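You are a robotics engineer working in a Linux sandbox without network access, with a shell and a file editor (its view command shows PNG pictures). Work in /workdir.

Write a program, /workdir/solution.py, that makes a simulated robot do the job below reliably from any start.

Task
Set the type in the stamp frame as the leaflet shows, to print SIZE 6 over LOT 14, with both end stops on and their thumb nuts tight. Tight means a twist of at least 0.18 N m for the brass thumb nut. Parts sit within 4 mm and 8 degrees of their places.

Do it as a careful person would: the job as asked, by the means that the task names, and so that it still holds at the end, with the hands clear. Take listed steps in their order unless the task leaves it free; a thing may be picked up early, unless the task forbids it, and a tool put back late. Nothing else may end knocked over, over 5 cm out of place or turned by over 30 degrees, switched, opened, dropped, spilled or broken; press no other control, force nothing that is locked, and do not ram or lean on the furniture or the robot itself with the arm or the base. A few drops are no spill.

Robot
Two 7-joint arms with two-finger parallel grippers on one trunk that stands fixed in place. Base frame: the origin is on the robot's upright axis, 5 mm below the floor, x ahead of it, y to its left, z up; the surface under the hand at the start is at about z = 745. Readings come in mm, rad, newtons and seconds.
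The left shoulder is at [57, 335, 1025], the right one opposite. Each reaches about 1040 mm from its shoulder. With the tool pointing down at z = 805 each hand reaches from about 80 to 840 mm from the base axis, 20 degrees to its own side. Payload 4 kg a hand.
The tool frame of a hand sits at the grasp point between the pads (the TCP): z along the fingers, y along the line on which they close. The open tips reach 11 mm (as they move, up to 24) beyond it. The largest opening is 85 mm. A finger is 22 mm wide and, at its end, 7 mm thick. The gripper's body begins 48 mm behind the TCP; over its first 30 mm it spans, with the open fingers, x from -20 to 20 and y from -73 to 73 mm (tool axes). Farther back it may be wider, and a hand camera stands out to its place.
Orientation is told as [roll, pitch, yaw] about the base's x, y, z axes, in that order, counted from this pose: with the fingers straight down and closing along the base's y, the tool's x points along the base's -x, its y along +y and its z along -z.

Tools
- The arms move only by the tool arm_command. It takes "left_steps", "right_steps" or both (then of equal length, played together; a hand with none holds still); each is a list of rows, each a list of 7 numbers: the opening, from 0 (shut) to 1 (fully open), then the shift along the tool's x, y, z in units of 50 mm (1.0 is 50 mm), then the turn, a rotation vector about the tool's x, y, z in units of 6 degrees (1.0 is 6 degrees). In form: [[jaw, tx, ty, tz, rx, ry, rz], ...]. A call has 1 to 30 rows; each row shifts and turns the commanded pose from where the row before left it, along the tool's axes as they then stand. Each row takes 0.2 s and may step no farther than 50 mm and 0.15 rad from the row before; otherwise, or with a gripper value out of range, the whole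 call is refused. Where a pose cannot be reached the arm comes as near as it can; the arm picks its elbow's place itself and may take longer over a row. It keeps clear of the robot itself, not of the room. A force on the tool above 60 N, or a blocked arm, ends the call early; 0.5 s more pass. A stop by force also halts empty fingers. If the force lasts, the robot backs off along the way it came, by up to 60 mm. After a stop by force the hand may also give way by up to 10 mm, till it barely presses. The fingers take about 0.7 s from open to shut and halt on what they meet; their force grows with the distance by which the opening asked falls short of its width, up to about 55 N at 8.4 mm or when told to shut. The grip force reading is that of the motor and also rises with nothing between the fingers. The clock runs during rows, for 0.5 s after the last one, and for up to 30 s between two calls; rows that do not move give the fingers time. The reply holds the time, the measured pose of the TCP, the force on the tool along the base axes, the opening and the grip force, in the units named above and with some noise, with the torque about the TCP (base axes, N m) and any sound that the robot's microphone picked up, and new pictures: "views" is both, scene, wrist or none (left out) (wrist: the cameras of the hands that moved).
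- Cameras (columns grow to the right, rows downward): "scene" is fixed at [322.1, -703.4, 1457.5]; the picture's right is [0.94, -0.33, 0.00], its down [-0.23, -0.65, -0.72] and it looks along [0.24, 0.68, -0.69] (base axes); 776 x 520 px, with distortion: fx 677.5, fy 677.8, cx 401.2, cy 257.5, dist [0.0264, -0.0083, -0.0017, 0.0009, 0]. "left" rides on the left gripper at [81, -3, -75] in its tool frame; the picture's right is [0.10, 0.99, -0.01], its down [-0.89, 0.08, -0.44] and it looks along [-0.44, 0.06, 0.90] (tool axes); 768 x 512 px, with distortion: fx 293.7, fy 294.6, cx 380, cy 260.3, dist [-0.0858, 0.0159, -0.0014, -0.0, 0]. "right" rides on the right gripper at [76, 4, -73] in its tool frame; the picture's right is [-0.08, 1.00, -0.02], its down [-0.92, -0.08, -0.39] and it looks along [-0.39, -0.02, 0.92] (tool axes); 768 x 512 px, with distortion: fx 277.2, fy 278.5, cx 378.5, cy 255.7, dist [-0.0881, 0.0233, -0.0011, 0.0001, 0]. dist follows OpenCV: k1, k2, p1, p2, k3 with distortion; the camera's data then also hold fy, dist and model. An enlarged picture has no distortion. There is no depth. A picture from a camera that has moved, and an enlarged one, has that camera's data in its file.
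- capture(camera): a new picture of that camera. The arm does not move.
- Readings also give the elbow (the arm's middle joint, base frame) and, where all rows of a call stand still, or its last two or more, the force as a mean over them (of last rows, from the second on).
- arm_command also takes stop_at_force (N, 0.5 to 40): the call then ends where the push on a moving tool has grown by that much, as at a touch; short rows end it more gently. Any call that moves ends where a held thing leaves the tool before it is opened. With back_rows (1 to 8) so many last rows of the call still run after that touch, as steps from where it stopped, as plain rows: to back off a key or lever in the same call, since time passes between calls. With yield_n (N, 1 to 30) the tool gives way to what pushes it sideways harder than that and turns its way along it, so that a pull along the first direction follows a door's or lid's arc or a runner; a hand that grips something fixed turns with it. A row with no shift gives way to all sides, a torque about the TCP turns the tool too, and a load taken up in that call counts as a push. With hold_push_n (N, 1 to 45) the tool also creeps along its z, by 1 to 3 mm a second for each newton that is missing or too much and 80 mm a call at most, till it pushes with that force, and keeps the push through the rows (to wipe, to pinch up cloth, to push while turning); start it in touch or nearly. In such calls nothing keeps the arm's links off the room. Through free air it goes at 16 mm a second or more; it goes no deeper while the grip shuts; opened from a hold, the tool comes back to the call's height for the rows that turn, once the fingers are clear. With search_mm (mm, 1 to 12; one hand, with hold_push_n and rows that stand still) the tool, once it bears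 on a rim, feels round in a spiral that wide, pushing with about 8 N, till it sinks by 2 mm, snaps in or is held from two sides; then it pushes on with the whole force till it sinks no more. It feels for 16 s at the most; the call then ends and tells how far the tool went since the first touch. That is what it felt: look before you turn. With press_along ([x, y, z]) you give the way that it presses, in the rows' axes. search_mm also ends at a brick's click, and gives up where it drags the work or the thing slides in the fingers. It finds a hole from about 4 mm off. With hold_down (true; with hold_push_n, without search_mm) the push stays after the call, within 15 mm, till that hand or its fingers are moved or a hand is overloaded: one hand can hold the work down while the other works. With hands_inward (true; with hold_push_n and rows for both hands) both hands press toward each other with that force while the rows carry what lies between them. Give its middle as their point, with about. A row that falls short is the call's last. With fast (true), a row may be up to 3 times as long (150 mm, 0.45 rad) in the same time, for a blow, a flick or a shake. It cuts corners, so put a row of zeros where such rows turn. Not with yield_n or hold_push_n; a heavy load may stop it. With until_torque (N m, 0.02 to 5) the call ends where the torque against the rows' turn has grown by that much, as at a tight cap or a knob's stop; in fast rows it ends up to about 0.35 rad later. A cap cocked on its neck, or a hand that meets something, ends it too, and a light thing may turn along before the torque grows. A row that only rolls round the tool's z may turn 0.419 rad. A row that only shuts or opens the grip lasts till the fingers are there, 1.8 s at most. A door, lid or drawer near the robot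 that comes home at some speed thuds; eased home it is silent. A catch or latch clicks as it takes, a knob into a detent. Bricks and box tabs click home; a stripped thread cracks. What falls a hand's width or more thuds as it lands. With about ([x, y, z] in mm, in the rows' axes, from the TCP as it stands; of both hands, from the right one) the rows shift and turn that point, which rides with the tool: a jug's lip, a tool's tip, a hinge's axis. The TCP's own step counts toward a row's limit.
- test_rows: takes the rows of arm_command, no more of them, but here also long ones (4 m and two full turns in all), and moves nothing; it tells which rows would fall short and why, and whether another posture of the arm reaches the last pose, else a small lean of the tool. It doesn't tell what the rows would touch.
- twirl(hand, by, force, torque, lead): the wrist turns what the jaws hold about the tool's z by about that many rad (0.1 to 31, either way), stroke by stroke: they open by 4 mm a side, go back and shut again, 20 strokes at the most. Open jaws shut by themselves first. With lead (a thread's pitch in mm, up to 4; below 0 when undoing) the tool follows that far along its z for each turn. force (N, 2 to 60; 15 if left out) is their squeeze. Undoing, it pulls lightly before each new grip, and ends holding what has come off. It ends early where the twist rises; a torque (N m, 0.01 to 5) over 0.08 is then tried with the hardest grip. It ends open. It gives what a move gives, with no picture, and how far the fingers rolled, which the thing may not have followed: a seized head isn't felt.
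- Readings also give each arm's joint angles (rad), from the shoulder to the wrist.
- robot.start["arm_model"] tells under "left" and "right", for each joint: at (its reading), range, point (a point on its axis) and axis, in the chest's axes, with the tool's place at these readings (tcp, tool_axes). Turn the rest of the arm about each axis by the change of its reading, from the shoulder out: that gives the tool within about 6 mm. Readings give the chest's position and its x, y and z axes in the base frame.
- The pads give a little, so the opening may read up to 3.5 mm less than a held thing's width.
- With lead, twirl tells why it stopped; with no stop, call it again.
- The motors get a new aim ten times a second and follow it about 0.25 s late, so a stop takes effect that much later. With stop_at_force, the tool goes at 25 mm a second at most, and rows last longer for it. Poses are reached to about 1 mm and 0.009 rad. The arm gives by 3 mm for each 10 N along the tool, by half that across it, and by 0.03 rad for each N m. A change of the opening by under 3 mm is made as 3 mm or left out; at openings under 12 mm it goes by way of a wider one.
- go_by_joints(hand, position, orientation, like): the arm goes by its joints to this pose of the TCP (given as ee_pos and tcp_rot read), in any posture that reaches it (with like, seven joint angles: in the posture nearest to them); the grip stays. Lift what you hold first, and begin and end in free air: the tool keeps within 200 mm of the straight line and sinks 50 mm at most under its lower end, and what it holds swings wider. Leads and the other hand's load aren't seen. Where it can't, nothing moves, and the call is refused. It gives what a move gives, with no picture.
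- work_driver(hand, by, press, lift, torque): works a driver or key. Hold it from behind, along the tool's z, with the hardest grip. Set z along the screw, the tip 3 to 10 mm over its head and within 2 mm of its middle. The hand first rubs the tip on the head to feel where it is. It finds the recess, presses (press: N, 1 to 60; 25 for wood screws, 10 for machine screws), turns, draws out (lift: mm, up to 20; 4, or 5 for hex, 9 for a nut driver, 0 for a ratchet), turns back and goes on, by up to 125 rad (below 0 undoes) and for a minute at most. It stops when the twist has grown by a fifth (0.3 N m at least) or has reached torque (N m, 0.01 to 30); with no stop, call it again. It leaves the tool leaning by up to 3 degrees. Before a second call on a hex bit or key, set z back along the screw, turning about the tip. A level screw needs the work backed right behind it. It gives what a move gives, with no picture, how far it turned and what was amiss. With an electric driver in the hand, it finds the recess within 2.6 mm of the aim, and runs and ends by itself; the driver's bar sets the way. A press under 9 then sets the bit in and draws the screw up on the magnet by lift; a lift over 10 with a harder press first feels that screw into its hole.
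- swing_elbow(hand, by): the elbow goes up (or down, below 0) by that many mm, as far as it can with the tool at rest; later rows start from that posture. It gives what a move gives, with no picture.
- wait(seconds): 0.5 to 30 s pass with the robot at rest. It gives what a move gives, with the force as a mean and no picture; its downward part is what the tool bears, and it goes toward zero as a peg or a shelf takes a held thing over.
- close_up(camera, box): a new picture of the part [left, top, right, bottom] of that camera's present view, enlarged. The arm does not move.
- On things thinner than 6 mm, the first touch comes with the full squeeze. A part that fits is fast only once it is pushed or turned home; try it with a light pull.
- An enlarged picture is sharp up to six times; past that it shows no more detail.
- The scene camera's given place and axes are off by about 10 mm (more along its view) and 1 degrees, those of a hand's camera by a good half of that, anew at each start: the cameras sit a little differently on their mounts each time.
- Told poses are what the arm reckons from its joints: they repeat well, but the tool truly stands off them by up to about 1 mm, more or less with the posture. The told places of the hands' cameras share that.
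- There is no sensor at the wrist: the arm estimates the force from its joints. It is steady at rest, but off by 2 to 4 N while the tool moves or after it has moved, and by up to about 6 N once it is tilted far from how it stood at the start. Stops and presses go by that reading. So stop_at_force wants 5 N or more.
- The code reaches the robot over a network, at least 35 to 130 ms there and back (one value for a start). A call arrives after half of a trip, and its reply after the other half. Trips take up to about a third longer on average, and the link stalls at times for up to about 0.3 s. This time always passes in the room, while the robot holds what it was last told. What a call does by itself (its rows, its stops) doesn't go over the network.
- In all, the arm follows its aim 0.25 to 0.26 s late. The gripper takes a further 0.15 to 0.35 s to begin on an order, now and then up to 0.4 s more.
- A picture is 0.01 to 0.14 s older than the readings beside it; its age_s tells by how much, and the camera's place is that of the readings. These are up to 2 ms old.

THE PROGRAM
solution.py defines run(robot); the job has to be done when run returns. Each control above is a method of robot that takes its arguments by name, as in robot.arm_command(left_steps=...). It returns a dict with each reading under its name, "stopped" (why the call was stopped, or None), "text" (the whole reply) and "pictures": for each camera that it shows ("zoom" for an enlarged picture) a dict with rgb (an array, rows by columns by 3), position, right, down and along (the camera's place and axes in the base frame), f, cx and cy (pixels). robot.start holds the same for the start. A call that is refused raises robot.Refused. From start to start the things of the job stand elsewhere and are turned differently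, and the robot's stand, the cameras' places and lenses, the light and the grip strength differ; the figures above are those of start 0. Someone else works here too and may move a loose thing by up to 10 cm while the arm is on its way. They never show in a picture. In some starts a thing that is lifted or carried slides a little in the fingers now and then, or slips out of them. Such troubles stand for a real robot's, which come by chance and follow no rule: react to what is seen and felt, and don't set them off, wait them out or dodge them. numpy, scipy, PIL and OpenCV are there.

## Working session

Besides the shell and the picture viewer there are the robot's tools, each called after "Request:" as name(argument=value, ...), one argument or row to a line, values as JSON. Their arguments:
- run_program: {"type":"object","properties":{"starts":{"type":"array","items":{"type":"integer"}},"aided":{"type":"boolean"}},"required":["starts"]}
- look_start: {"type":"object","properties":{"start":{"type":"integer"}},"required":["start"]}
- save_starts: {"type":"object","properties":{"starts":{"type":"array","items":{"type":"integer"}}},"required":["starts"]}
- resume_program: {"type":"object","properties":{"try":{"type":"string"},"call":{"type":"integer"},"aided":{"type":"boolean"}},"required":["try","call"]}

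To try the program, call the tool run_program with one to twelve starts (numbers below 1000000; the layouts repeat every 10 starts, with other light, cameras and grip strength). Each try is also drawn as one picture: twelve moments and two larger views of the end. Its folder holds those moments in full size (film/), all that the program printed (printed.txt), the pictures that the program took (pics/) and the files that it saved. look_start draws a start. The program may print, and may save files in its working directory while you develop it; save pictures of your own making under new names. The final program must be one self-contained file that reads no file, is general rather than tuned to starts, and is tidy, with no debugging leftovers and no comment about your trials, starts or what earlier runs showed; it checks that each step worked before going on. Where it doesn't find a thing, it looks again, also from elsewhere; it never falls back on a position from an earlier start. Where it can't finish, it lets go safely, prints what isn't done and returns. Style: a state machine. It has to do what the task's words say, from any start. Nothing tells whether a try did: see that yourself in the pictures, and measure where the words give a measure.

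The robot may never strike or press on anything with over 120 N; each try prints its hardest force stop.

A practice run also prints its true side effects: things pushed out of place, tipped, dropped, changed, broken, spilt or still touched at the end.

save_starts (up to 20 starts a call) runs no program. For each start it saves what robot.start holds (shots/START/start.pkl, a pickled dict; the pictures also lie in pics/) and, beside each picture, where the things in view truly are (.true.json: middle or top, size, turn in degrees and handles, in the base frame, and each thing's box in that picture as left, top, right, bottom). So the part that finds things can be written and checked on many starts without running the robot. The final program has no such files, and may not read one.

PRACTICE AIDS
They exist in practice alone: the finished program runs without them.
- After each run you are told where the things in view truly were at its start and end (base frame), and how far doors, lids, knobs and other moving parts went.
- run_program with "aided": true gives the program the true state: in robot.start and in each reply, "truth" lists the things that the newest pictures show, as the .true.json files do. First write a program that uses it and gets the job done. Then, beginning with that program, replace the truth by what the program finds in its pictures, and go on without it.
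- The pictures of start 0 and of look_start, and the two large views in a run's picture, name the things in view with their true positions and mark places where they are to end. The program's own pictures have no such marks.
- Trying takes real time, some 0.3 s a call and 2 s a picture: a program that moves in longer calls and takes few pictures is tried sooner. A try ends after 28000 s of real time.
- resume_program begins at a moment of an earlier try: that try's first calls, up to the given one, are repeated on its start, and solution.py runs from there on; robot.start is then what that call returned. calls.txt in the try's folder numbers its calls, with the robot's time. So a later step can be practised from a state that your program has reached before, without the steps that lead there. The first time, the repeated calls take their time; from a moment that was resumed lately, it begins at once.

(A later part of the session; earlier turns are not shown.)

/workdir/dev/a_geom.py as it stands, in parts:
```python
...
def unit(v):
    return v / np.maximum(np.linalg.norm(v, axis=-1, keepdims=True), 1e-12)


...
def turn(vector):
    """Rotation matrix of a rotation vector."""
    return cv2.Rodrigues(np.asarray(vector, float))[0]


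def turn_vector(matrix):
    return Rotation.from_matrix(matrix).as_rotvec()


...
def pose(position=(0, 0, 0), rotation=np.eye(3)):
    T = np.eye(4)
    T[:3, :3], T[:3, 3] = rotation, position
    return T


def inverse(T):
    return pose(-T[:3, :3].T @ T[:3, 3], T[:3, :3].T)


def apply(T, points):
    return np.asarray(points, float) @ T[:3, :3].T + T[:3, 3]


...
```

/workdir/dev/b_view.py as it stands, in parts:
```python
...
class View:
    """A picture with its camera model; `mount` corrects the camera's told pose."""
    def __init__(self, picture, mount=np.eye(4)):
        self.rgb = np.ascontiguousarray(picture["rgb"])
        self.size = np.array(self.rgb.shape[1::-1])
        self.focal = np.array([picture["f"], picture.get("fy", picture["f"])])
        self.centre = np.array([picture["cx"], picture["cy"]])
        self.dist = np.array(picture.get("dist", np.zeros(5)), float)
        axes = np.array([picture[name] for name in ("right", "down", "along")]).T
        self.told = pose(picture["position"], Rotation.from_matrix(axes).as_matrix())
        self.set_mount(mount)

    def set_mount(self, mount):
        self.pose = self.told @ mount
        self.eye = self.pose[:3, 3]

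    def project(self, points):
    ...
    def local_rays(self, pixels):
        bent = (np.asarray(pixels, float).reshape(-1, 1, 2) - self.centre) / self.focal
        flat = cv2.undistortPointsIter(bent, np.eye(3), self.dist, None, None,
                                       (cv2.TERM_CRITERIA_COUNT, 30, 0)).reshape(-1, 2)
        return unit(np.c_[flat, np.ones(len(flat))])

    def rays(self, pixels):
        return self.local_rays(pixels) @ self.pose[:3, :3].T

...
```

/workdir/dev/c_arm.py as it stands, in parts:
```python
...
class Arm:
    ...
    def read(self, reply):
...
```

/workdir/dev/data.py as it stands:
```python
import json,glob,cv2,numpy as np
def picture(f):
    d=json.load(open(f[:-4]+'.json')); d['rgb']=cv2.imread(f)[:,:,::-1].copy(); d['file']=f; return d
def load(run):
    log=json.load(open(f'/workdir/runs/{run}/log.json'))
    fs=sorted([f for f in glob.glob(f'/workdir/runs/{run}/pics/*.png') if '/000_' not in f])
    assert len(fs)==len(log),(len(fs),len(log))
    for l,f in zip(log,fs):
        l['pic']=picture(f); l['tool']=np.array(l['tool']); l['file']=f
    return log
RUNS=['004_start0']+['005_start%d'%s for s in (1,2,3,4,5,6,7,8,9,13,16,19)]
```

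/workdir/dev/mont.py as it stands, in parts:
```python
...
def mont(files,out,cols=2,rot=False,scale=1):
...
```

View /workdir/v/m.png

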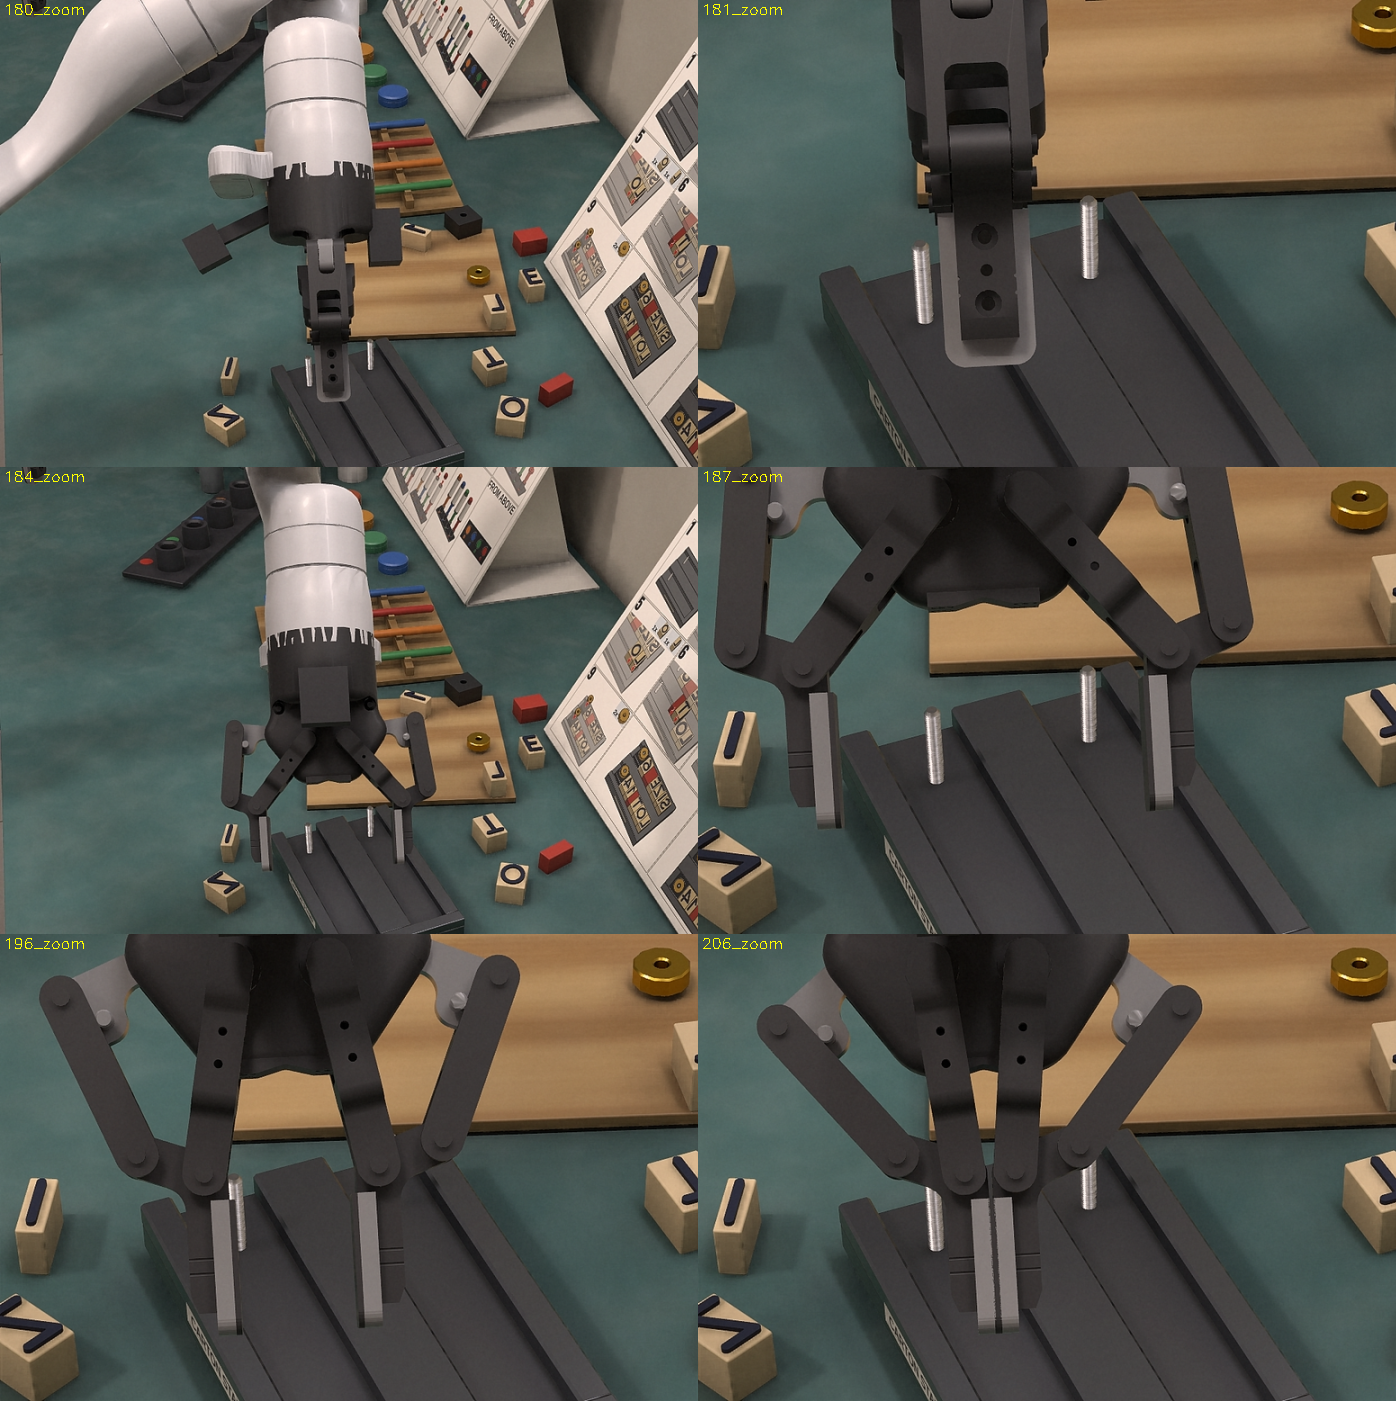

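View /workdir/v/m2.png

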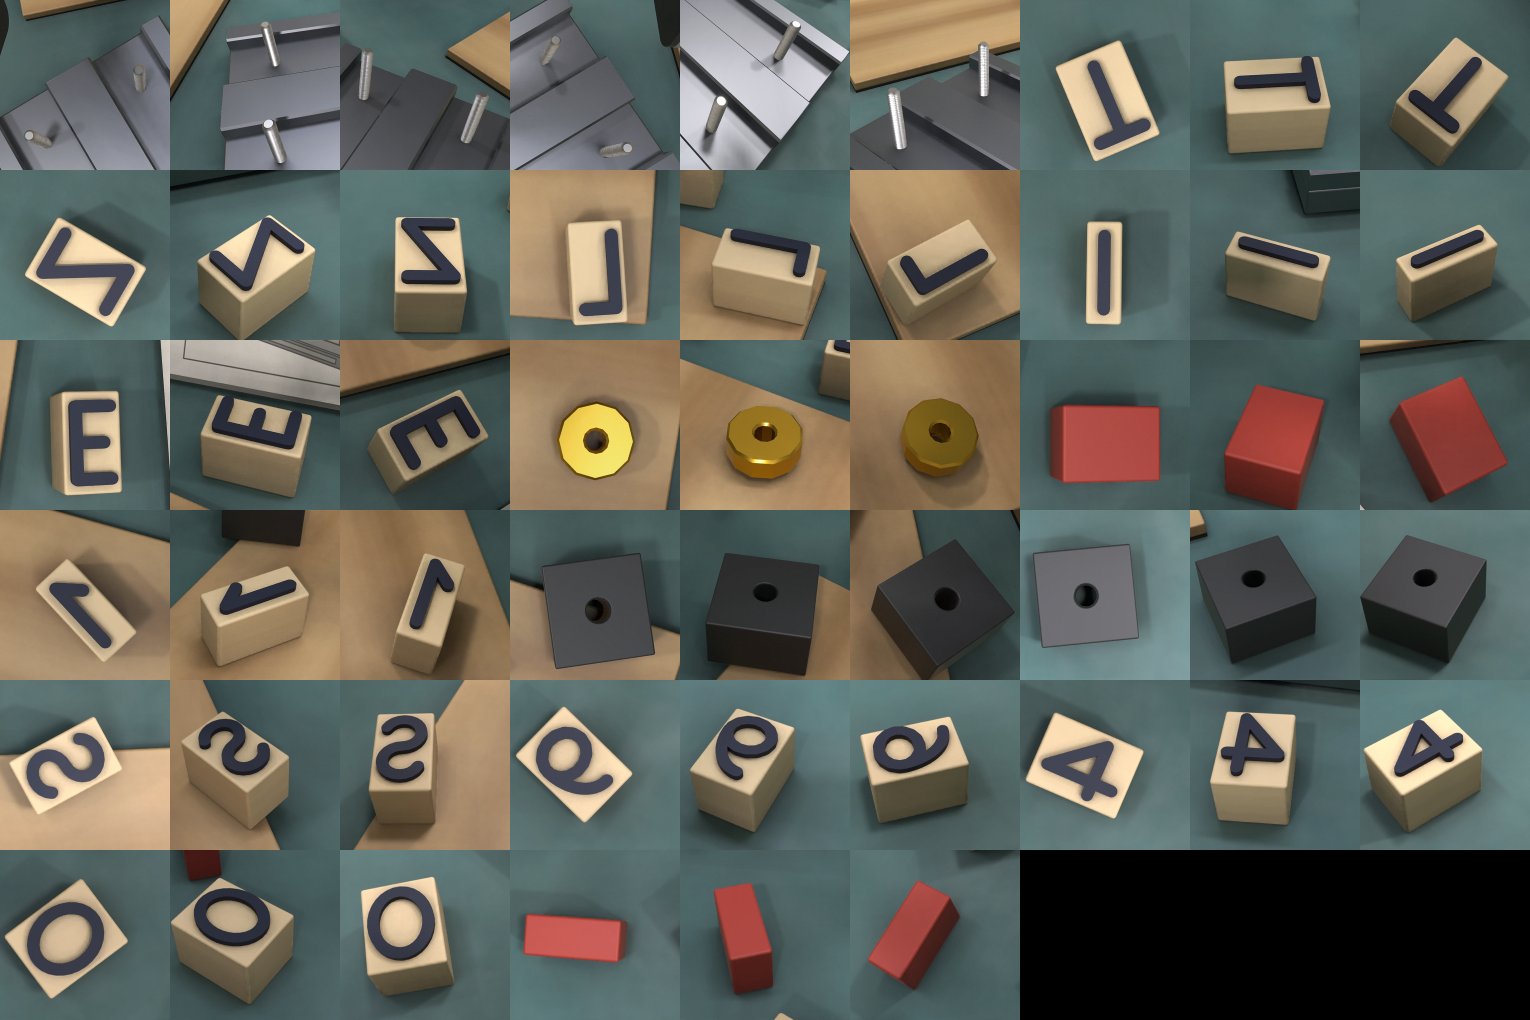

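```bash
cd /workdir; cat > dev/t_cal.py <<'E'
import sys,time,pickle; sys.path.insert(0,'dev')
from data import *; from mont import mont
exec(open('dev/a_geom.py').read()); exec(open('dev/b_view.py').read())
def tip(w): return np.sqrt(57.5**2-(w/2-5.5)**2)-33.2
def corners(lo,hi): return np.array(list(itertools.product(*zip(lo,hi))),float)
def finger_hulls(w):
    h,t=w/2,tip(w)
    kn=corners((-14,h+1,t-52),(14,h+33,t-37))
    one=[corners((-11,h,t-38),(11,h+7.5,t)),corners((-7.5,h+7,t-40),(7.5,h+13.5,t-6.5)),np.r_[kn,corners((-20,6,-80),(20,73,-75)),corners((-20,h-8,t-66),(20,h+30,t-56))]]
    return one+[p*[1,-1,1] for p in one]
def mask(v,tool,w,grow=25):
    m=np.zeros(v.rgb.shape[:2],np.uint8)
    for p in finger_hulls(w):
        a,b=np.triu_indices(len(p),1); t=np.linspace(0,1,6)[:,None,None]
        q=(p[a]*t+p[b]*(1-t)).reshape(-1,3)
        cv2.fillConvexPoly(m,cv2.convexHull(np.clip(v.project(apply(tool,q)),-5000,5000).astype(np.int32)),255)
    return 255-cv2.dilate(m,np.ones((grow,grow),np.uint8))
def mount_of(x): return pose(x[:3],turn(x[3:]/100))
def matches(L):
    sift=cv2.SIFT_create(1500,contrastThreshold=0.02,enable_precise_upscale=True)
    F=[]
    for l in L:
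        v=View(l['pic']); k,d=sift.detectAndCompute(cv2.cvtColor(v.rgb,cv2.COLOR_RGB2GRAY),mask(v,l['tool'],l['width']))
        F.append((v,v.local_rays([p.pt for p in k]),d,np.array([p.size for p in k])))
    A,B,a,b,sz=[],[],[],[],[]
    for (v,r,d,s1),(w,s,e,s2) in itertools.combinations(F,2):
        for m,n in cv2.BFMatcher().knnMatch(d,e,k=2):
            if m.distance<0.8*n.distance:
                A.append(v.told);B.append(w.told);a.append(r[m.queryIdx]);b.append(s[m.trainIdx]);sz.append(max(s1[m.queryIdx],s2[m.trainIdx]))
    return [np.array(q) for q in (A,B,a,b,sz)]
def meet(M,x):
    A,B,a,b,sz=M; A=A@mount_of(x); B=B@mount_of(x)
    a=np.einsum('nij,nj->ni',A[:,:3,:3],a); b=np.einsum('nij,nj->ni',B[:,:3,:3],b)
    n=np.cross(a,b); base=B[:,:3,3]-A[:,:3,3]; nn=(n*n).sum(1)
    s=(np.cross(base,b)*n).sum(1)/nn
    return (base*unit(n)).sum(1),A[:,:3,3]+a*s[:,None],s
if __name__=='__main__':
  out={}
  for run in ['006_start0']+RUNS:
    L=load(run)
    for h in('left','right'):
        t=time.time(); S=[l for l in L if l['hand']==h and l['tag']=='survey']; M=matches(S)
        x=np.zeros(6); r,P,s=meet(M,x); ok=(abs(r)<25)&(s>100)&(s<700)&(P[:,2]>690); M=[m[ok] for m in M]
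        for sc in (4,1.5,0.5):
            res=optimize.least_squares(lambda x:meet(M,x)[0],x,loss='cauchy',f_scale=sc); x=res.x
        r=meet(M,x)[0]; sd=np.sqrt(np.diag(np.linalg.inv(res.jac.T@res.jac)))*0.5
        print(run,h,len(r),(abs(r)<1).sum(),'med %.2f'%np.median(abs(r)),np.round(x,2),np.round(sd,2),'%.1fs'%(time.time()-t))
        out[run,h]=x
  pickle.dump(out,open('dev/cal0.pkl','wb'))
  ims=[]
  for run,h in (('006_start0','right'),('005_start4','left')):
    S=[l for l in load(run) if l['hand']==h and l['tag']=='survey']
    im=np.mean([l['pic']['rgb'] for l in S],0)[:,:,::-1]; im=np.clip(im*1.8,0,255).astype(np.uint8)
    v=View(S[0]['pic'],mount_of(out[run,h])); K=3; im=cv2.resize(im,None,fx=K,fy=K,interpolation=cv2.INTER_CUBIC)
    for sg in(1,-1):
        p=np.array([[11,42.55,-25],[11,42.55,tip(85)],[-11,42.55,tip(85)],[-11,42.55,-25]])*[1,sg,1]
        p=np.concatenate([np.linspace(a,b,10) for a,b in zip(p,p[1:])])
        cv2.polylines(im,[((v.project(apply(S[0]['tool'],p))+0.5)*K-0.5).round().astype(np.int32)],False,(0,0,255),1)
    ims.append(im[280*K:470*K,130*K:630*K])
  mont(ims,'v/m.png',1)
E
python3 dev/t_cal.py
```

```text
006_start0 left 788 499 med 0.58 [ 0.85  5.   13.17  0.07 -0.    0.36] [0.14 0.34 0.5  0.06 0.03 0.03] 0.6s
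006_start0 right 967 717 med 0.39 [-4.42  0.95  1.93 -0.2  -0.6   0.18] [0.1  0.26 0.39 0.05 0.02 0.02] 0.6s
004_start0 left 654 412 med 0.62 [ 0.34  6.13 12.    0.18  0.12  0.18] [0.15 0.29 0.54 0.05 0.03 0.04] 0.5s
004_start0 right 753 505 med 0.52 [-4.41  0.59  2.44 -0.13 -0.58  0.33] [0.11 0.24 0.42 0.04 0.02 0.04] 0.5s
005_start1 left 1330 1073 med 0.30 [ 5.53 -0.13 -6.46 -0.31  0.21  0.31] [0.09 0.28 0.42 0.03 0.02 0.01] 0.6s
005_start1 right 844 610 med 0.35 [ 3.35 -5.13 -2.56  0.42 -0.09 -0.01] [0.14 0.36 0.61 0.04 0.03 0.02] 0.5s
005_start2 left 972 699 med 0.41 [ 2.56  2.99 19.75 -1.43  0.37  0.86] [0.12 0.31 0.63 0.03 0.03 0.02] 0.6s
005_start2 right 914 610 med 0.42 [ 7.31 -2.49 -9.87  0.17 -0.5  -0.26] [0.15 0.33 0.61 0.04 0.03 0.02] 0.5s
005_start3 left 1242 939 med 0.38 [-2.37 -3.39  3.95 -0.08 -0.75 -1.17] [0.08 0.26 0.5  0.03 0.02 0.02] 0.7s
005_start3 right 887 608 med 0.46 [-2.17 -3.02 -1.72 -0.58  1.39 -1.26] [0.17 0.38 0.73 0.04 0.04 0.02] 0.5s
005_start4 left 1133 800 med 0.47 [-1.9  -2.04  2.46 -0.39 -0.79  1.11] [0.12 0.27 0.52 0.04 0.02 0.02] 0.6s
005_start4 right 909 603 med 0.56 [ 0.41 -8.85  4.4  -0.21  0.62 -0.78] [0.13 0.36 0.61 0.04 0.02 0.02] 0.6s
005_start5 left 1038 724 med 0.42 [ 0.61 -1.58  6.05 -0.2   0.34  0.3 ] [0.11 0.39 0.6  0.04 0.02 0.02] 0.6s
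005_start5 right 937 659 med 0.49 [-2.080e+00 -3.110e+00  1.385e+01 -8.100e-01 -3.600e-01 -1.000e-02] [0.14 0.33 0.49 0.05 0.02 0.02] 0.6s
005_start6 left 919 669 med 0.42 [ 1.89  4.05 -6.65 -0.66 -0.3   0.6 ] [0.15 0.43 0.59 0.05 0.03 0.02] 0.6s
005_start6 right 954 633 med 0.53 [ 5.14  1.19  9.31 -0.83  0.62  0.16] [0.12 0.26 0.47 0.04 0.03 0.02] 0.6s
005_start7 left 805 568 med 0.45 [ -1.78   1.12 -13.69  -0.8    0.64  -0.34] [0.12 0.42 0.53 0.04 0.02 0.02] 0.6s
005_start7 right 796 533 med 0.47 [-6.82 -3.03 -1.78  0.08 -0.4   2.03] [0.12 0.33 0.5  0.05 0.03 0.02] 0.5s
005_start8 left 1041 793 med 0.41 [ 1.41  3.33 -1.14  0.54  0.15  0.73] [0.12 0.36 0.57 0.03 0.02 0.02] 0.6s
005_start8 right 695 435 med 0.60 [ 7.21  5.36  3.8  -0.58  0.51  0.98] [0.16 0.34 0.58 0.05 0.03 0.03] 0.5s
005_start9 left 936 623 med 0.57 [ 1.15  5.82 -5.66  0.1   0.99  0.83] [0.11 0.35 0.6  0.04 0.02 0.02] 0.6s
005_start9 right 997 707 med 0.42 [ 1.35 -0.74 -0.31 -0.69  0.41 -0.93] [0.13 0.22 0.37 0.04 0.02 0.02] 0.5s
005_start13 left 1939 1615 med 0.32 [ 2.93  2.46  5.95 -0.17 -0.59  0.01] [0.08 0.26 0.38 0.03 0.02 0.01] 0.6s
005_start13 right 731 508 med 0.41 [  0.03 -11.98  11.25   0.51   0.17   0.49] [0.17 0.33 0.59 0.04 0.03 0.02] 0.5s
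005_start16 left 1186 882 med 0.43 [ 1.55  8.22 -2.87 -0.92  0.54  0.34] [0.15 0.34 0.56 0.03 0.03 0.02] 0.7s
005_start16 right 712 488 med 0.49 [ 2.71 -0.35 -4.09  0.59  0.31  0.75] [0.14 0.31 0.46 0.05 0.03 0.02] 0.5s
005_start19 left 1116 815 med 0.46 [ 2.52  0.51 -9.01  1.11 -0.67 -0.14] [0.13 0.4  0.6  0.04 0.02 0.02] 0.6s
005_start19 right 971 755 med 0.34 [ 3.7  -7.43  1.35 -0.78  0.3  -0.24] [0.14 0.24 0.41 0.03 0.03 0.02] 0.5s
```

View /workdir/v/m.png

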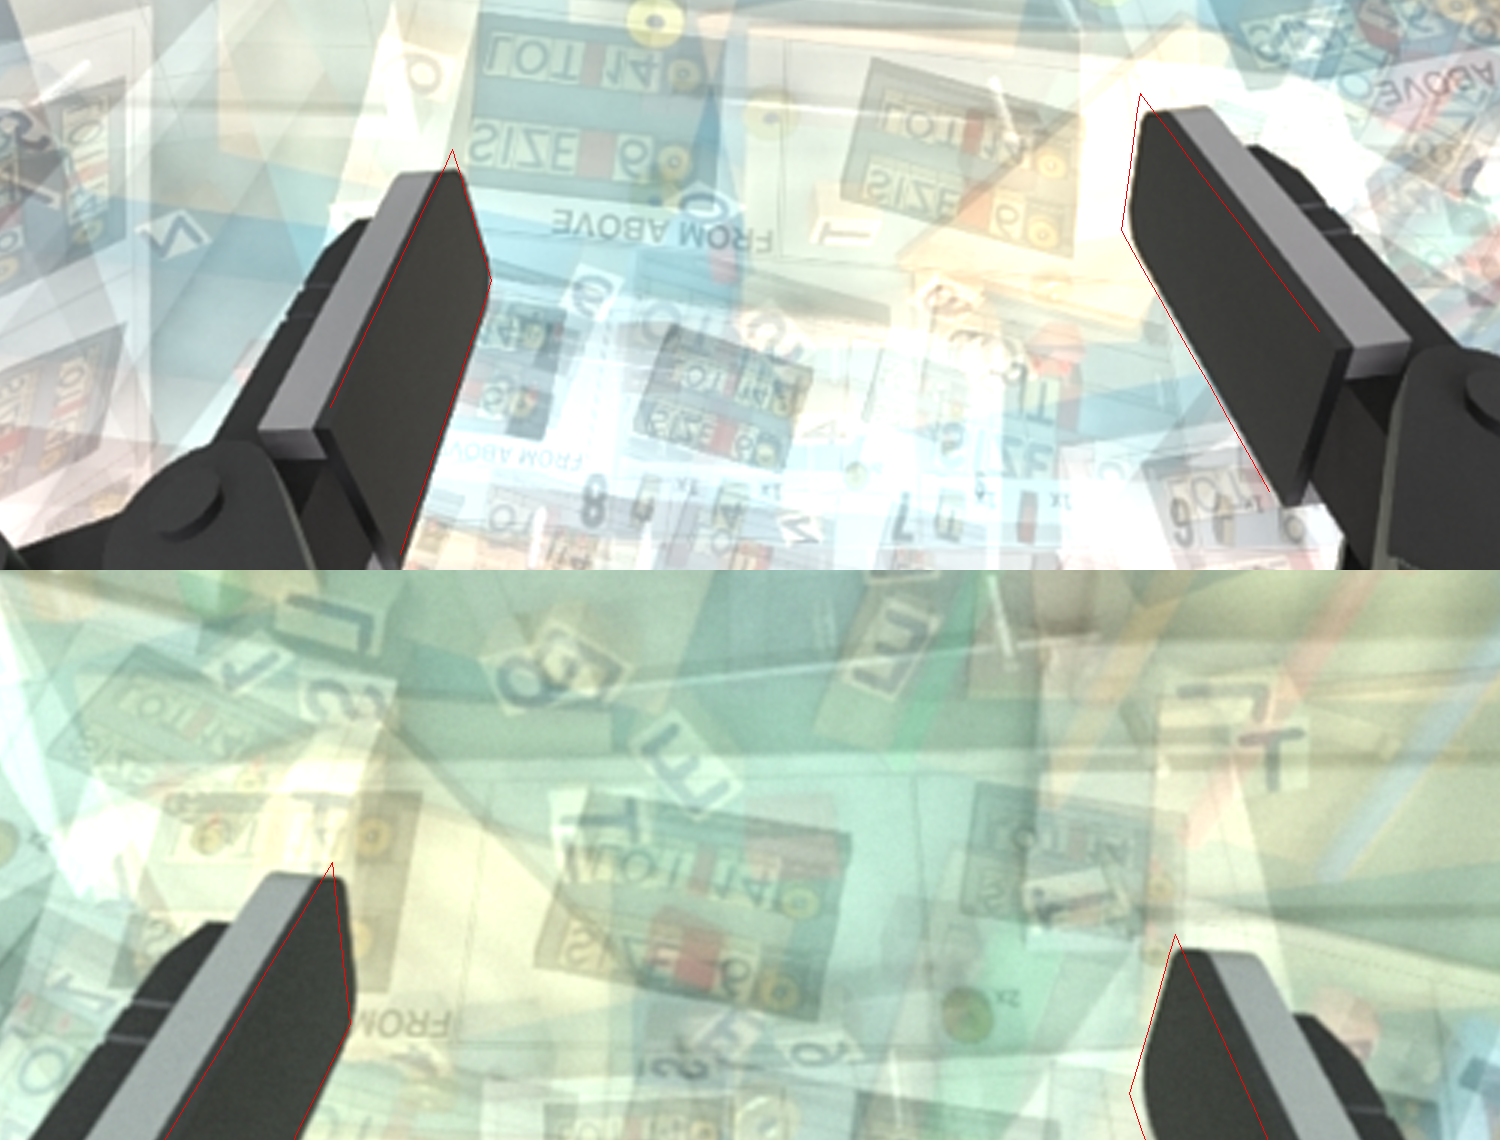

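```bash
cd /workdir; cat >> dev/a_geom.py <<'E'
def nudge(x):
    """Small change of pose: a shift in mm and a turn in hundredths of a radian."""
    return pose(x[:3], turn(x[3:6] / 100))


def corners(low, high):
    return np.array(list(itertools.product(*zip(low, high))), float)


E
cat >> dev/b_view.py <<'E'
def sample(image, pixels):
    """Image values at an array of pixel positions of any shape."""
    flat = pixels.reshape(-1, 2).astype(np.float32)
    padded = np.resize(flat, (len(flat) // 256 + 1, 256, 2))
    values = cv2.remap(image, padded, None, cv2.INTER_LINEAR, borderMode=cv2.BORDER_REPLICATE)
    return values.reshape(-1, *image.shape[2:])[:len(flat)].reshape(*pixels.shape[:-1], *image.shape[2:])


def find_edges(view, points, tangents, reach):
    """Search across each projected edge point for the picture's nearest strong edge.

    Returns the pixels found, the normals (scaled to mm per pixel) and the edges' strengths.
    """
    pixels = view.project(points)
    along = unit(view.project(points + 0.5 * tangents) - pixels)
    normals = along[:, ::-1] * [1, -1]
    per_mm = view.focal[0] / ((points - view.eye) @ view.pose[:3, 2])
    span = np.maximum(reach * per_mm, 2.5)
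    ticks = np.linspace(-1, 1, 33)
    spread = np.maximum(0.5 * per_mm, 0.8)[:, None] * np.arange(-2, 3)
    grid = (pixels[:, None, None] + (span[:, None] * ticks)[:, :, None, None] * normals[:, None, None]
            + spread[:, None, :, None] * along[:, None, None])
    profile = sample(view.tone, grid).mean(2)
    slope = np.linalg.norm(ndimage.gaussian_filter1d(profile, max(1.0, 9 / np.median(span)), 1, 1, mode="nearest"), axis=2)
    slope *= 16 / span[:, None]
    before, here, after = slope[:, :-2], slope[:, 1:-1], slope[:, 2:]
    merit = (here >= before) * (here > after) * here / (here + 0.05) * np.exp(-ticks[1:-1] ** 2)
    rows, best = np.arange(len(points)), merit.argmax(1)
    before, here, after = before[rows, best], here[rows, best], after[rows, best]
    fine = np.clip(0.5 * (after - before) / np.maximum(2 * here - before - after, 1e-9), -1, 1)
    found = pixels + normals * (span * (ticks[best + 1] + fine / 16))[:, None]
    return found, normals / per_mm[:, None], here ** 2 / (here ** 2 + 0.025 ** 2)


E
python3 - <<'E'
s=open('dev/b_view.py').read()
s=s.replace('''        self.size = np.array''','''        self.tone = np.log(cv2.GaussianBlur(self.rgb.astype(np.float32), (0, 0), 0.6) + 15)
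        self.size = np.array''')
open('dev/b_view.py','w').write(s)
E
cat > dev/t_cal2.py <<'E'
exec(open('dev/t_cal.py').read().split("if __name__")[0])
def pad_edges(w,c):
    h,t=w/2,tip(w)+c[0]
    lines=[((-5,h+c[1],t),(5,h+c[1],t)),((-11+c[2],h+c[1],t-33),(-11+c[2],h+c[1],t-7)),((11-c[2],h+1+c[3],t-33),(11-c[2],h+1+c[3],t-7)),((11-c[2],h+7+c[4],t-33),(11-c[2],h+7+c[4],t-16))]
    P=np.concatenate([np.linspace(a,b,8) for a,b in lines]); T=np.repeat([unit(np.subtract(b,a)) for a,b in lines],8,0)
    return np.r_[P,P*[1,-1,1]],np.r_[T,T]
cal=pickle.load(open('dev/cal0.pkl','rb'))
D=[]
for (run,h),x in cal.items():
    S=[l for l in load(run) if l['hand']==h and l['tag']=='survey']; M=matches(S)
    r,P,s=meet(M,x); ok=(abs(r)<2)&(s>100)&(s<700)&(P[:,2]>690); M=[m[ok] for m in M]
    v=View(dict(S[0]['pic'],rgb=np.mean([l['pic']['rgb'] for l in S],0)))
    Ts=np.array([inverse(l['tool'])@View(l['pic']).told for l in S])
    v.told=pose(Ts[:,:3,3].mean(0),Rotation.from_matrix(Ts[:,:3,:3]).mean().as_matrix())
    D.append([run,h,x.copy(),M,v,S[0]['width'],x.copy()])
c=np.zeros(5)
for it,reach in enumerate((2,1.5,1,1,1)):
    H=np.zeros((5,5));g=np.zeros(5)
    for d in D:
        run,h,x,M,v,w,x0=d
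        v.set_mount(nudge(x)); P,T=pad_edges(w,c); f,n,st=find_edges(v,P,T,reach)
        k=np.sqrt(100/len(M[0]))
        def res(x,c=c):
            v.set_mount(nudge(x)); r=meet(M,x)[0]
            return np.r_[k*r/np.sqrt(1+(r/0.7)**2),2*st*((v.project(pad_edges(w,c)[0])-f)*n).sum(1)]
        x=optimize.least_squares(res,x,loss='cauchy',f_scale=reach/2).x; d[2]=x
        r=res(x); J=optimize.approx_fprime(np.r_[x,c],lambda z:res(z[:6],z[6:]),1e-4); W=1/(1+(r/(reach/2))**2)
        A=J.T@(J*W[:,None]); b=J.T@(r*W)
        H+=A[6:,6:]-A[6:,:6]@np.linalg.solve(A[:6,:6],A[:6,6:]); g+=b[6:]-A[6:,:6]@np.linalg.solve(A[:6,:6],b[:6])
        if it==4: print(run,h,np.round(x-x0,2),np.round(r[-64:].reshape(8,8).mean(1)/2,2))
    c=c-np.linalg.solve(H+np.eye(5)*1,g+c); print(np.round(c,2))
pickle.dump({(d[0],d[1]):d[2] for d in D},open('dev/cal1.pkl','wb'))
for d in D[:4]: print(np.round(d[2],2))
E
python3 dev/t_cal2.py
```

```text
[ 0.19  0.1   0.06  0.38 -0.34]
[ 0.22  0.11  0.07  0.42 -0.31]
[ 0.23  0.12  0.07  0.43 -0.3 ]
[ 0.23  0.12  0.07  0.44 -0.3 ]
006_start0 left [-0.23  1.76 -2.23  0.11  0.06  0.08] [-0.02 -0.04  0.07 -0.01 -0.    0.05 -0.08  0.04]
006_start0 right [-0.64 -0.34  0.16 -0.07  0.11  0.03] [-0.02  0.    0.03  0.01 -0.02  0.04 -0.02  0.04]
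004_start0 left [ 0.09  0.73 -0.84  0.08 -0.01  0.06] [-0.05 -0.01  0.07 -0.01 -0.05  0.06 -0.07  0.06]
004_start0 right [-0.56  0.09 -0.37 -0.02  0.1  -0.01] [ 0.   -0.01  0.02 -0.01  0.01  0.03 -0.02  0.03]
005_start1 left [-0.18  0.    0.15  0.02  0.04 -0.  ] [ 0.01 -0.05  0.04  0.02  0.   -0.03  0.03 -0.  ]
005_start1 right [-0.28 -0.06 -0.69 -0.11  0.05  0.02] [-0.01 -0.   -0.02  0.01 -0.    0.02  0.02 -0.  ]
005_start2 left [-0.15  0.41 -1.11 -0.03  0.02  0.02] [-0.   -0.07  0.09 -0.01 -0.    0.04 -0.03  0.03]
005_start2 right [-0.32  0.43 -1.27 -0.07  0.07 -0.01] [-0.02 -0.03  0.04  0.   -0.01  0.04 -0.02  0.01]
005_start3 left [-0.52  0.75 -0.52  0.14  0.12  0.03] [ 0.01  0.    0.03  0.03  0.01 -0.05  0.01  0.01]
005_start3 right [-1.2  -1.87  4.32  0.16  0.24  0.03] [-0.11  0.11 -0.    0.04 -0.13  0.11 -0.04  0.05]
005_start4 left [-0.78  0.42 -0.28  0.08  0.13  0.01] [-0.   -0.1   0.03 -0.    0.    0.07 -0.    0.04]
005_start4 right [-0.18  0.96 -1.25  0.04  0.02 -0.03] [-0.02  0.05 -0.03  0.02 -0.01 -0.04  0.02  0.01]
005_start5 left [-0.34  0.36 -0.03  0.1   0.06  0.02] [ 0.02 -0.04  0.04  0.01  0.01 -0.01 -0.01  0.01]
005_start5 right [-0.11  0.37 -0.87 -0.02  0.02  0.  ] [-0.02  0.02 -0.02  0.02 -0.02  0.02 -0.01  0.01]
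005_start6 left [-0.53  0.56 -1.64 -0.14  0.06  0.  ] [-0.04 -0.    0.02  0.02 -0.03  0.02  0.02  0.02]
005_start6 right [-1.02 -0.35 -1.16 -0.2   0.23 -0.04] [ 0.01  0.02 -0.02  0.01  0.01  0.04  0.   -0.  ]
005_start7 left [-0.31 -0.07  0.74  0.09  0.05  0.01] [ 0.02  0.01  0.01  0.    0.01  0.01 -0.05  0.01]
005_start7 right [-1.11  0.3   0.64  0.17  0.22 -0.  ] [-0.04  0.02  0.04  0.03 -0.1   0.09 -0.04  0.07]
005_start8 left [ 0.02 -0.85  0.99 -0.06 -0.01 -0.01] [-0.06  0.04 -0.03  0.04 -0.06 -0.04  0.07  0.04]
005_start8 right [-0.31  0.3  -0.8  -0.03  0.06  0.01] [-0.06  0.    0.05  0.01 -0.03  0.04 -0.01  0.01]
005_start9 left [-0.32 -0.69  0.15 -0.17  0.05  0.01] [-0.02  0.03 -0.03  0.02 -0.01 -0.03  0.06  0.02]
005_start9 right [-0.25 -0.53  0.98 -0.01  0.07  0.03] [-0.01 -0.13  0.03  0.02 -0.02  0.03 -0.01  0.02]
005_start13 left [-0.47 -0.14  0.39  0.02  0.09  0.01] [-0.06  0.07 -0.04  0.06 -0.06 -0.05  0.1   0.02]
005_start13 right [-0.72  0.4  -0.77  0.01  0.13  0.01] [ 0.01  0.03 -0.04  0.03  0.02 -0.05  0.06 -0.02]
005_start16 left [ 0.21  0.01  0.12  0.02 -0.04 -0.01] [ 0.05 -0.02 -0.04  0.01  0.06 -0.12  0.06 -0.03]
005_start16 right [-0.19  0.07  0.22  0.04  0.05 -0.01] [ 0.02  0.02 -0.05  0.02  0.01 -0.03  0.04 -0.03]
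005_start19 left [-0.15 -1.12  1.52 -0.02  0.01 -0.01] [ 0.02  0.02 -0.1   0.06  0.01 -0.13  0.14 -0.02]
005_start19 right [-0.5   0.14 -0.68 -0.05  0.1  -0.  ] [ 0.   -0.03  0.03 -0.    0.01  0.02 -0.02  0.02]
[ 0.23  0.13  0.07  0.44 -0.29]
[ 0.62  6.76 10.93  0.18  0.05  0.44]
[-5.06  0.61  2.09 -0.27 -0.48  0.2 ]
[ 0.43  6.87 11.15  0.27  0.11  0.24]
[-4.97  0.68  2.07 -0.15 -0.48  0.32]
```

```bash
cd /workdir; cat > /tmp/t.py <<'E'
exec(open('dev/t_cal.py').read().split("if __name__")[0])
L=load('006_start0')
prs=[(L[i]['pic'],L[i+1]['pic']) for i in range(len(L)) if L[i]['tag']=='stamp frame']
prs+=[(picture(f'runs/003_start0/pics/0{a}_right.png'),picture(f'runs/003_start0/pics/0{b}_zoom.png')) for a,b in((29,30),(32,33),(35,37))]
for a,b in prs:
    v,z=View(a),View(b)
    g=np.stack(np.meshgrid(np.arange(z.size[0]),np.arange(z.size[1])),-1)
    w=sample(v.tone,v.project(z.eye+200*z.rays(g)).reshape(g.shape))
    A=cv2.GaussianBlur(w.mean(2),(0,0),2);B=cv2.GaussianBlur(z.tone.mean(2),(0,0),2.7)
    c,M=cv2.findTransformECC(B,A,np.eye(2,3,dtype=np.float32),cv2.MOTION_AFFINE)
    k=z.focal[0]/v.focal[0]
    print(round(k,2),round(c,4),np.round((M@[384,256,1]-[384,256])/k,2),np.round(M[:,:2].ravel(),4))
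E
python3 /tmp/t.py
```

```text
2.16 0.9625 [-0.35 -0.12] [ 1.0014e+00  0.0000e+00 -5.0000e-04  1.0029e+00]
2.16 0.9773 [-0.28 -0.06] [ 1.0007e+00 -2.0000e-04 -1.0000e-04  1.0006e+00]
2.16 0.9813 [-0.26 -0.05] [ 1.0008e+00 -5.0000e-04  1.0000e-04  1.0005e+00]
2.16 0.9946 [-0.32 -0.26] [ 1.0007e+00 -2.0000e-04  2.0000e-04  1.0020e+00]
2.16 0.9692 [-0.43 -0.04] [1.0016e+00 5.0000e-04 3.0000e-04 1.0007e+00]
2.17 0.9786 [-0.23 -0.23] [1.0004e+00 7.0000e-04 6.0000e-04 1.0005e+00]
2.56 0.953 [-0.32 -0.26] [1.0006e+00 1.0000e-04 5.0000e-04 1.0030e+00]
2.54 0.993 [-0.19 -0.18] [ 1.0005e+00  1.0000e-04 -4.0000e-04  1.0012e+00]
2.12 0.9666 [-0.15 -0.01] [ 1.0010e+00 -4.0000e-04  3.0000e-04  1.0008e+00]
```

```bash
cd /workdir; sed -i 's/self.centre = np.array(\[picture\["cx"\], picture\["cy"\]\])/self.centre = np.array([picture["cx"], picture["cy"]]) - 0.5/' dev/b_view.py; python3 dev/t_cal.py >/dev/null; python3 dev/t_cal2.py | tail -5
cat > dev/t_meas.py <<'E'
exec(open('dev/t_cal.py').read().split("if __name__")[0])
cal=pickle.load(open('dev/cal1.pkl','rb'))
L=load('006_start0')
for l in L: l['v']=View(l['pic'],nudge(cal['006_start0',l['hand']]))
def box_edges(half,r):
    rows=[]
    for a in range(3):
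        b,c=(a+1)%3,(a+2)%3
        for sb in(1,-1):
            for sc in(1,-1):
                E=np.eye(3)
                for t in np.linspace(-half[a]+2.5,half[a]-2.5,8):
                    rows.append((E[a]*t+E[b]*sb*(half[b]-r)+E[c]*sc*(half[c]-r),E[a],E[b]*sb,E[c]*sc))
    return [np.array(q) for q in zip(*rows)]
def seen(E,r,eye):
    p,t,n1,n2=E; d=unit(eye-p); f1=(d*n1).sum(1)>0; f2=(d*n2).sum(1)>0
    out=unit(np.cross(t,d)); out*=np.sign((out*(n1+n2)).sum(1))[:,None]
    o=np.where((f1&f2)[:,None],unit(n1+n2),out)
    k=f1|f2
    return (p+r*o)[k],t[k],(f1&f2)[k]
def fitbox(vs,T,half,r):
    for reach in (3,2,1,1,0.7,0.7):
        Js,rs,ws=[],[],[]
        for v in vs:
            p,t,inner=seen(box_edges(half,r),r,apply(inverse(T),v.eye)); P=apply(T,p)
            f,n,st=find_edges(v,P,t@T[:3,:3].T,reach); u=v.project(P)
            g=np.stack([((v.project(P+0.1*T[:3,i])-u)*n).sum(1)/0.1 for i in range(3)],1)
            Js.append(np.c_[g,np.cross(p,g)[:,2],g*np.sign(p)*(abs(p)>half-2)]); rs.append(((u-f)*n).sum(1)); ws.append(st*np.where(inner,0.3,1))
        J,r0,w=np.concatenate(Js),np.concatenate(rs),np.concatenate(ws); x=np.zeros(7)
        for i in range(6):
            W=w/(1+((r0+J@x)/(reach/3))**2); x=-np.linalg.solve(J.T@(J*W[:,None]),J.T@(W*r0))
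        T=T@pose(x[:3],turn(Z*x[3])); half=half+x[4:]
    return T,half,np.median(abs(r0+J@x))
def ortho(v,T,xr,yr,z,k):
    xs=np.arange(-xr*k,xr*k+1)/k; ys=np.arange(yr*k,-yr*k-1,-1)/k
    g=np.stack([*np.meshgrid(xs,ys),np.full((len(ys),len(xs)),z)],-1)
    return sample(v.rgb,v.project(apply(T,g)))[:,:,::-1].copy()
if __name__=='__main__':
  Zs=[l for l in L if l['tag'].startswith('z ') and l['tag'] not in('z stud','z stamp frame')]
  ims=[];out={}
  for i in range(0,len(Zs),3):
    S=Zs[i:i+3]; name=S[0]['tag'][2:]
    t=min([t for t in S[0]['truth'] if t['name']==name],key=lambda t:np.linalg.norm(t['centre']-S[0]['tool'][:3,3]))
    T=pose(t['centre'],turn(Z*np.radians(t['yaw']))); half=np.array(t['size'])/2
    if 'block' in name: half[2]-=1;T[2,3]-=1
    if 'nut' in name: T2,h,e=T,half,0
    else: T2,h,e=fitbox([l['v'] for l in S],T,half,0.8 if 'stop' not in name else 0.3)
    print(name,np.round(T2[:3,3]-T[:3,3],1),'yaw %.1f'%np.degrees(turn_vector(T2[:3,:3]@T[:3,:3].T)[2]),np.round(2*h,2),'foot %.2f'%(T2[2,3]-h[2]),'res %.2f'%e)
    im=ortho(S[0]['v'],T2,15,18,h[2]+(1 if 'block' in name else 0),8); out[name]=(T2,h,[l['file'] for l in S],S[0]['hand'],im.copy())
    im[24::40,::4]=(0,0,255); im[::4,::40]=(0,0,255); ims.append(im)
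  pickle.dump(out,open('dev/meas.pkl','wb'))
  mont(ims,'v/m.png',5)
E
python3 dev/t_meas.py
```

```text
[ 0.43  0.22  0.03  0.53 -0.18]
[ 0.59  6.51 10.9   0.23 -0.06  0.44]
[-5.14  0.38  2.   -0.16 -0.58  0.23]
[3.900e-01 6.630e+00 1.111e+01 3.500e-01 1.000e-02 2.500e-01]
[-5.05  0.44  1.99 -0.04 -0.57  0.34]
letter t block [ 0.1  0.8 -0.4] yaw -0.4 [22.75 32.75 22.17] foot 744.54 res 0.07
letter z block [ 0.1  0.6 -0.5] yaw -0.0 [22.08 32.94 21.75] foot 744.64 res 0.14
letter l block [-0.5  0.6 -0.4] yaw 0.0 [17.61 32.53 22.38] foot 752.45 res 0.13
letter i block [-0.6  0.6 -0.6] yaw 0.2 [11.34 32.76 22.2 ] foot 744.29 res 0.10
letter e block [-0.2  0.4 -0.3] yaw -0.2 [18.97 32.72 22.2 ] foot 744.60 res 0.12
brass thumb nut [0. 0. 0.] yaw 0.0 [26. 26. 12.] foot 752.00 res 0.00
wide spacer [-0.7  0.5 -0.8] yaw 0.2 [24.48 32.95 19.95] foot 744.23 res 0.11
figure one block [ 0.   1.2 -1.2] yaw 0.3 [14.82 32.84 22.23] foot 751.69 res 0.06
end stop [-0.   1.2 -0.2] yaw 0.5 [32.   32.63 20.11] foot 751.79 res 0.08
end stop [-0.   0.1 -0.9] yaw 0.0 [31.78 32.49 20.41] foot 743.89 res 0.09
letter s block [ 0.5  0.3 -1. ] yaw 0.4 [20.43 32.95 21.83] foot 752.04 res 0.12
figure six block [ 0.5  0.3 -0.5] yaw 0.3 [23.55 32.76 22.29] foot 744.36 res 0.11
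figure four block [ 0.6 -0.  -0.4] yaw -0.3 [25.06 32.77 22.1 ] foot 744.53 res 0.09
letter o block [-0.1  0.4 -0.8] yaw 0.3 [26.65 32.82 22.22] foot 744.05 res 0.10
narrow spacer [-0.1  0.7 -0.9] yaw -0.1 [14.06 32.64 20.31] foot 743.90 res 0.11
```

View /workdir/v/m.png

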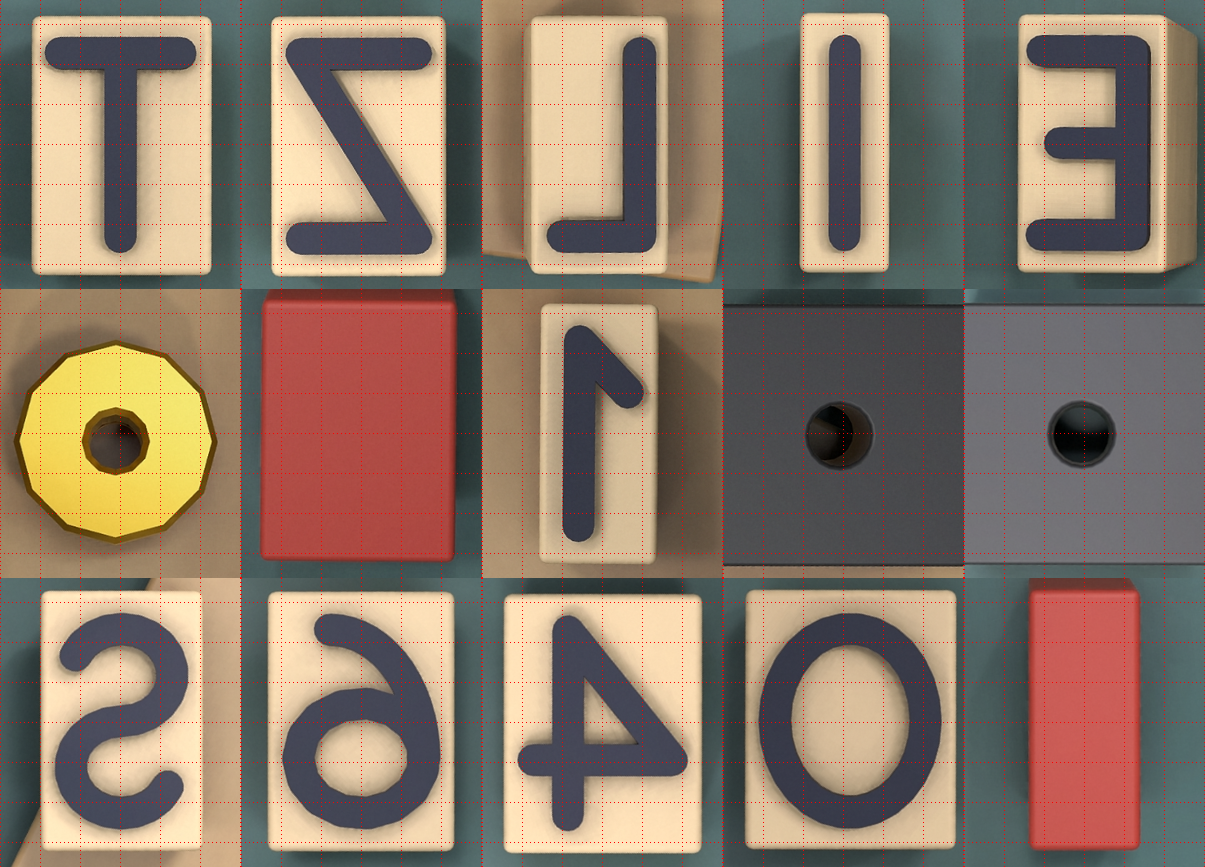

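```bash
cd /workdir; cat > /tmp/t.py <<'E'
exec(open('dev/t_meas.py').read().split("if __name__=='__main__':\n  Zs")[0])
from scipy.optimize import linprog
sz={}
for s in range(10):
    for c in ['scene','left','right']:
        for t in json.load(open(f'shots/{s}/pics/000_{c}.true.json'))['things']:
            if any(k in t['name'] for k in('block','spacer','stop','nut','frame')):
                for i in range(3):
                    n=t['name'] if (i==0 or 'block' not in t['name']) else 'block'
                    sz.setdefault((n,i),{})[s]=t['size'][i]
keys=list(sz); A=[];b=[]
for k,key in enumerate(keys):
    for s,v in sz[key].items():
        r=np.zeros(len(keys)+10); r[k]=1;r[len(keys)+s]=1; A+=[r,-r]; b+=[np.log(v+.5),-np.log(v-.5)]
eq=np.zeros((1,len(keys)+10)); eq[0,keys.index(('block',1))]=1
for k in range(len(keys)+10):
    c=np.zeros(len(keys)+10);c[k]=1
    print((keys+list(range(10)))[k],[round(float(np.exp(sg*linprog(sg*c,A,b,eq,[np.log(32)],bounds=(None,None)).fun)),3) for sg in(1,-1)],end='; ')
T=pose([558,12.5,744.4],turn(Z*np.radians(-88)))
F=[l for l in L if l['tag']=='z stamp frame']
ims=[]
for l,z in((F[0],20),(F[3],20),(F[1],20),(F[2],20)):
    im=ortho(l['v'],T,95,65,z,4); im[20::40,::4]=(0,0,255); im[::4,20::40]=(0,0,255); ims.append(im)
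mont(ims,'v/m.png',2)
E
python3 /tmp/t.py
```

```text
('stamp frame', 0) [175.238, 177.194]; ('stamp frame', 1) [119.365, 120.836]; ('stamp frame', 2) [48.696, 49.575]; ('letter s block', 0) [19.814, 20.185]; ('block', 1) [32.0, 32.0]; ('block', 2) [23.873, 24.358]; ('letter i block', 0) [10.864, 11.242]; ('letter z block', 0) [21.255, 21.832]; ('letter e block', 0) [18.128, 18.627]; ('wide spacer', 0) [23.706, 24.09]; ('wide spacer', 1) [31.647, 32.357]; ('wide spacer', 2) [19.814, 20.185]; ('figure six block', 0) [22.857, 23.403]; ('letter l block', 0) [16.762, 17.179]; ('letter o block', 0) [25.905, 26.231]; ('letter t block', 0) [21.847, 22.448]; ('narrow spacer', 0) [13.485, 13.851]; ('narrow spacer', 1) [31.647, 32.357]; ('narrow spacer', 2) [19.814, 20.185]; ('figure one block', 0) [14.409, 14.724]; ('figure four block', 0) [24.089, 24.878]; ('end stop', 0) [30.984, 31.491]; ('end stop', 1) [31.647, 32.357]; ('end stop', 2) [19.814, 20.185]; ('brass thumb nut', 0) [24.889, 25.241]; ('brass thumb nut', 1) [24.889, 25.241]; ('brass thumb nut', 2) [11.808, 12.271]; 0 [1.016, 1.03]; 1 [1.047, 1.059]; 2 [1.059, 1.076]; 3 [0.974, 0.984]; 4 [1.064, 1.078]; 5 [0.931, 0.944]; 6 [1.019, 1.035]; 7 [0.934, 0.946]; 8 [0.985, 1.001]; 9 [0.985, 1.001]; 
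```

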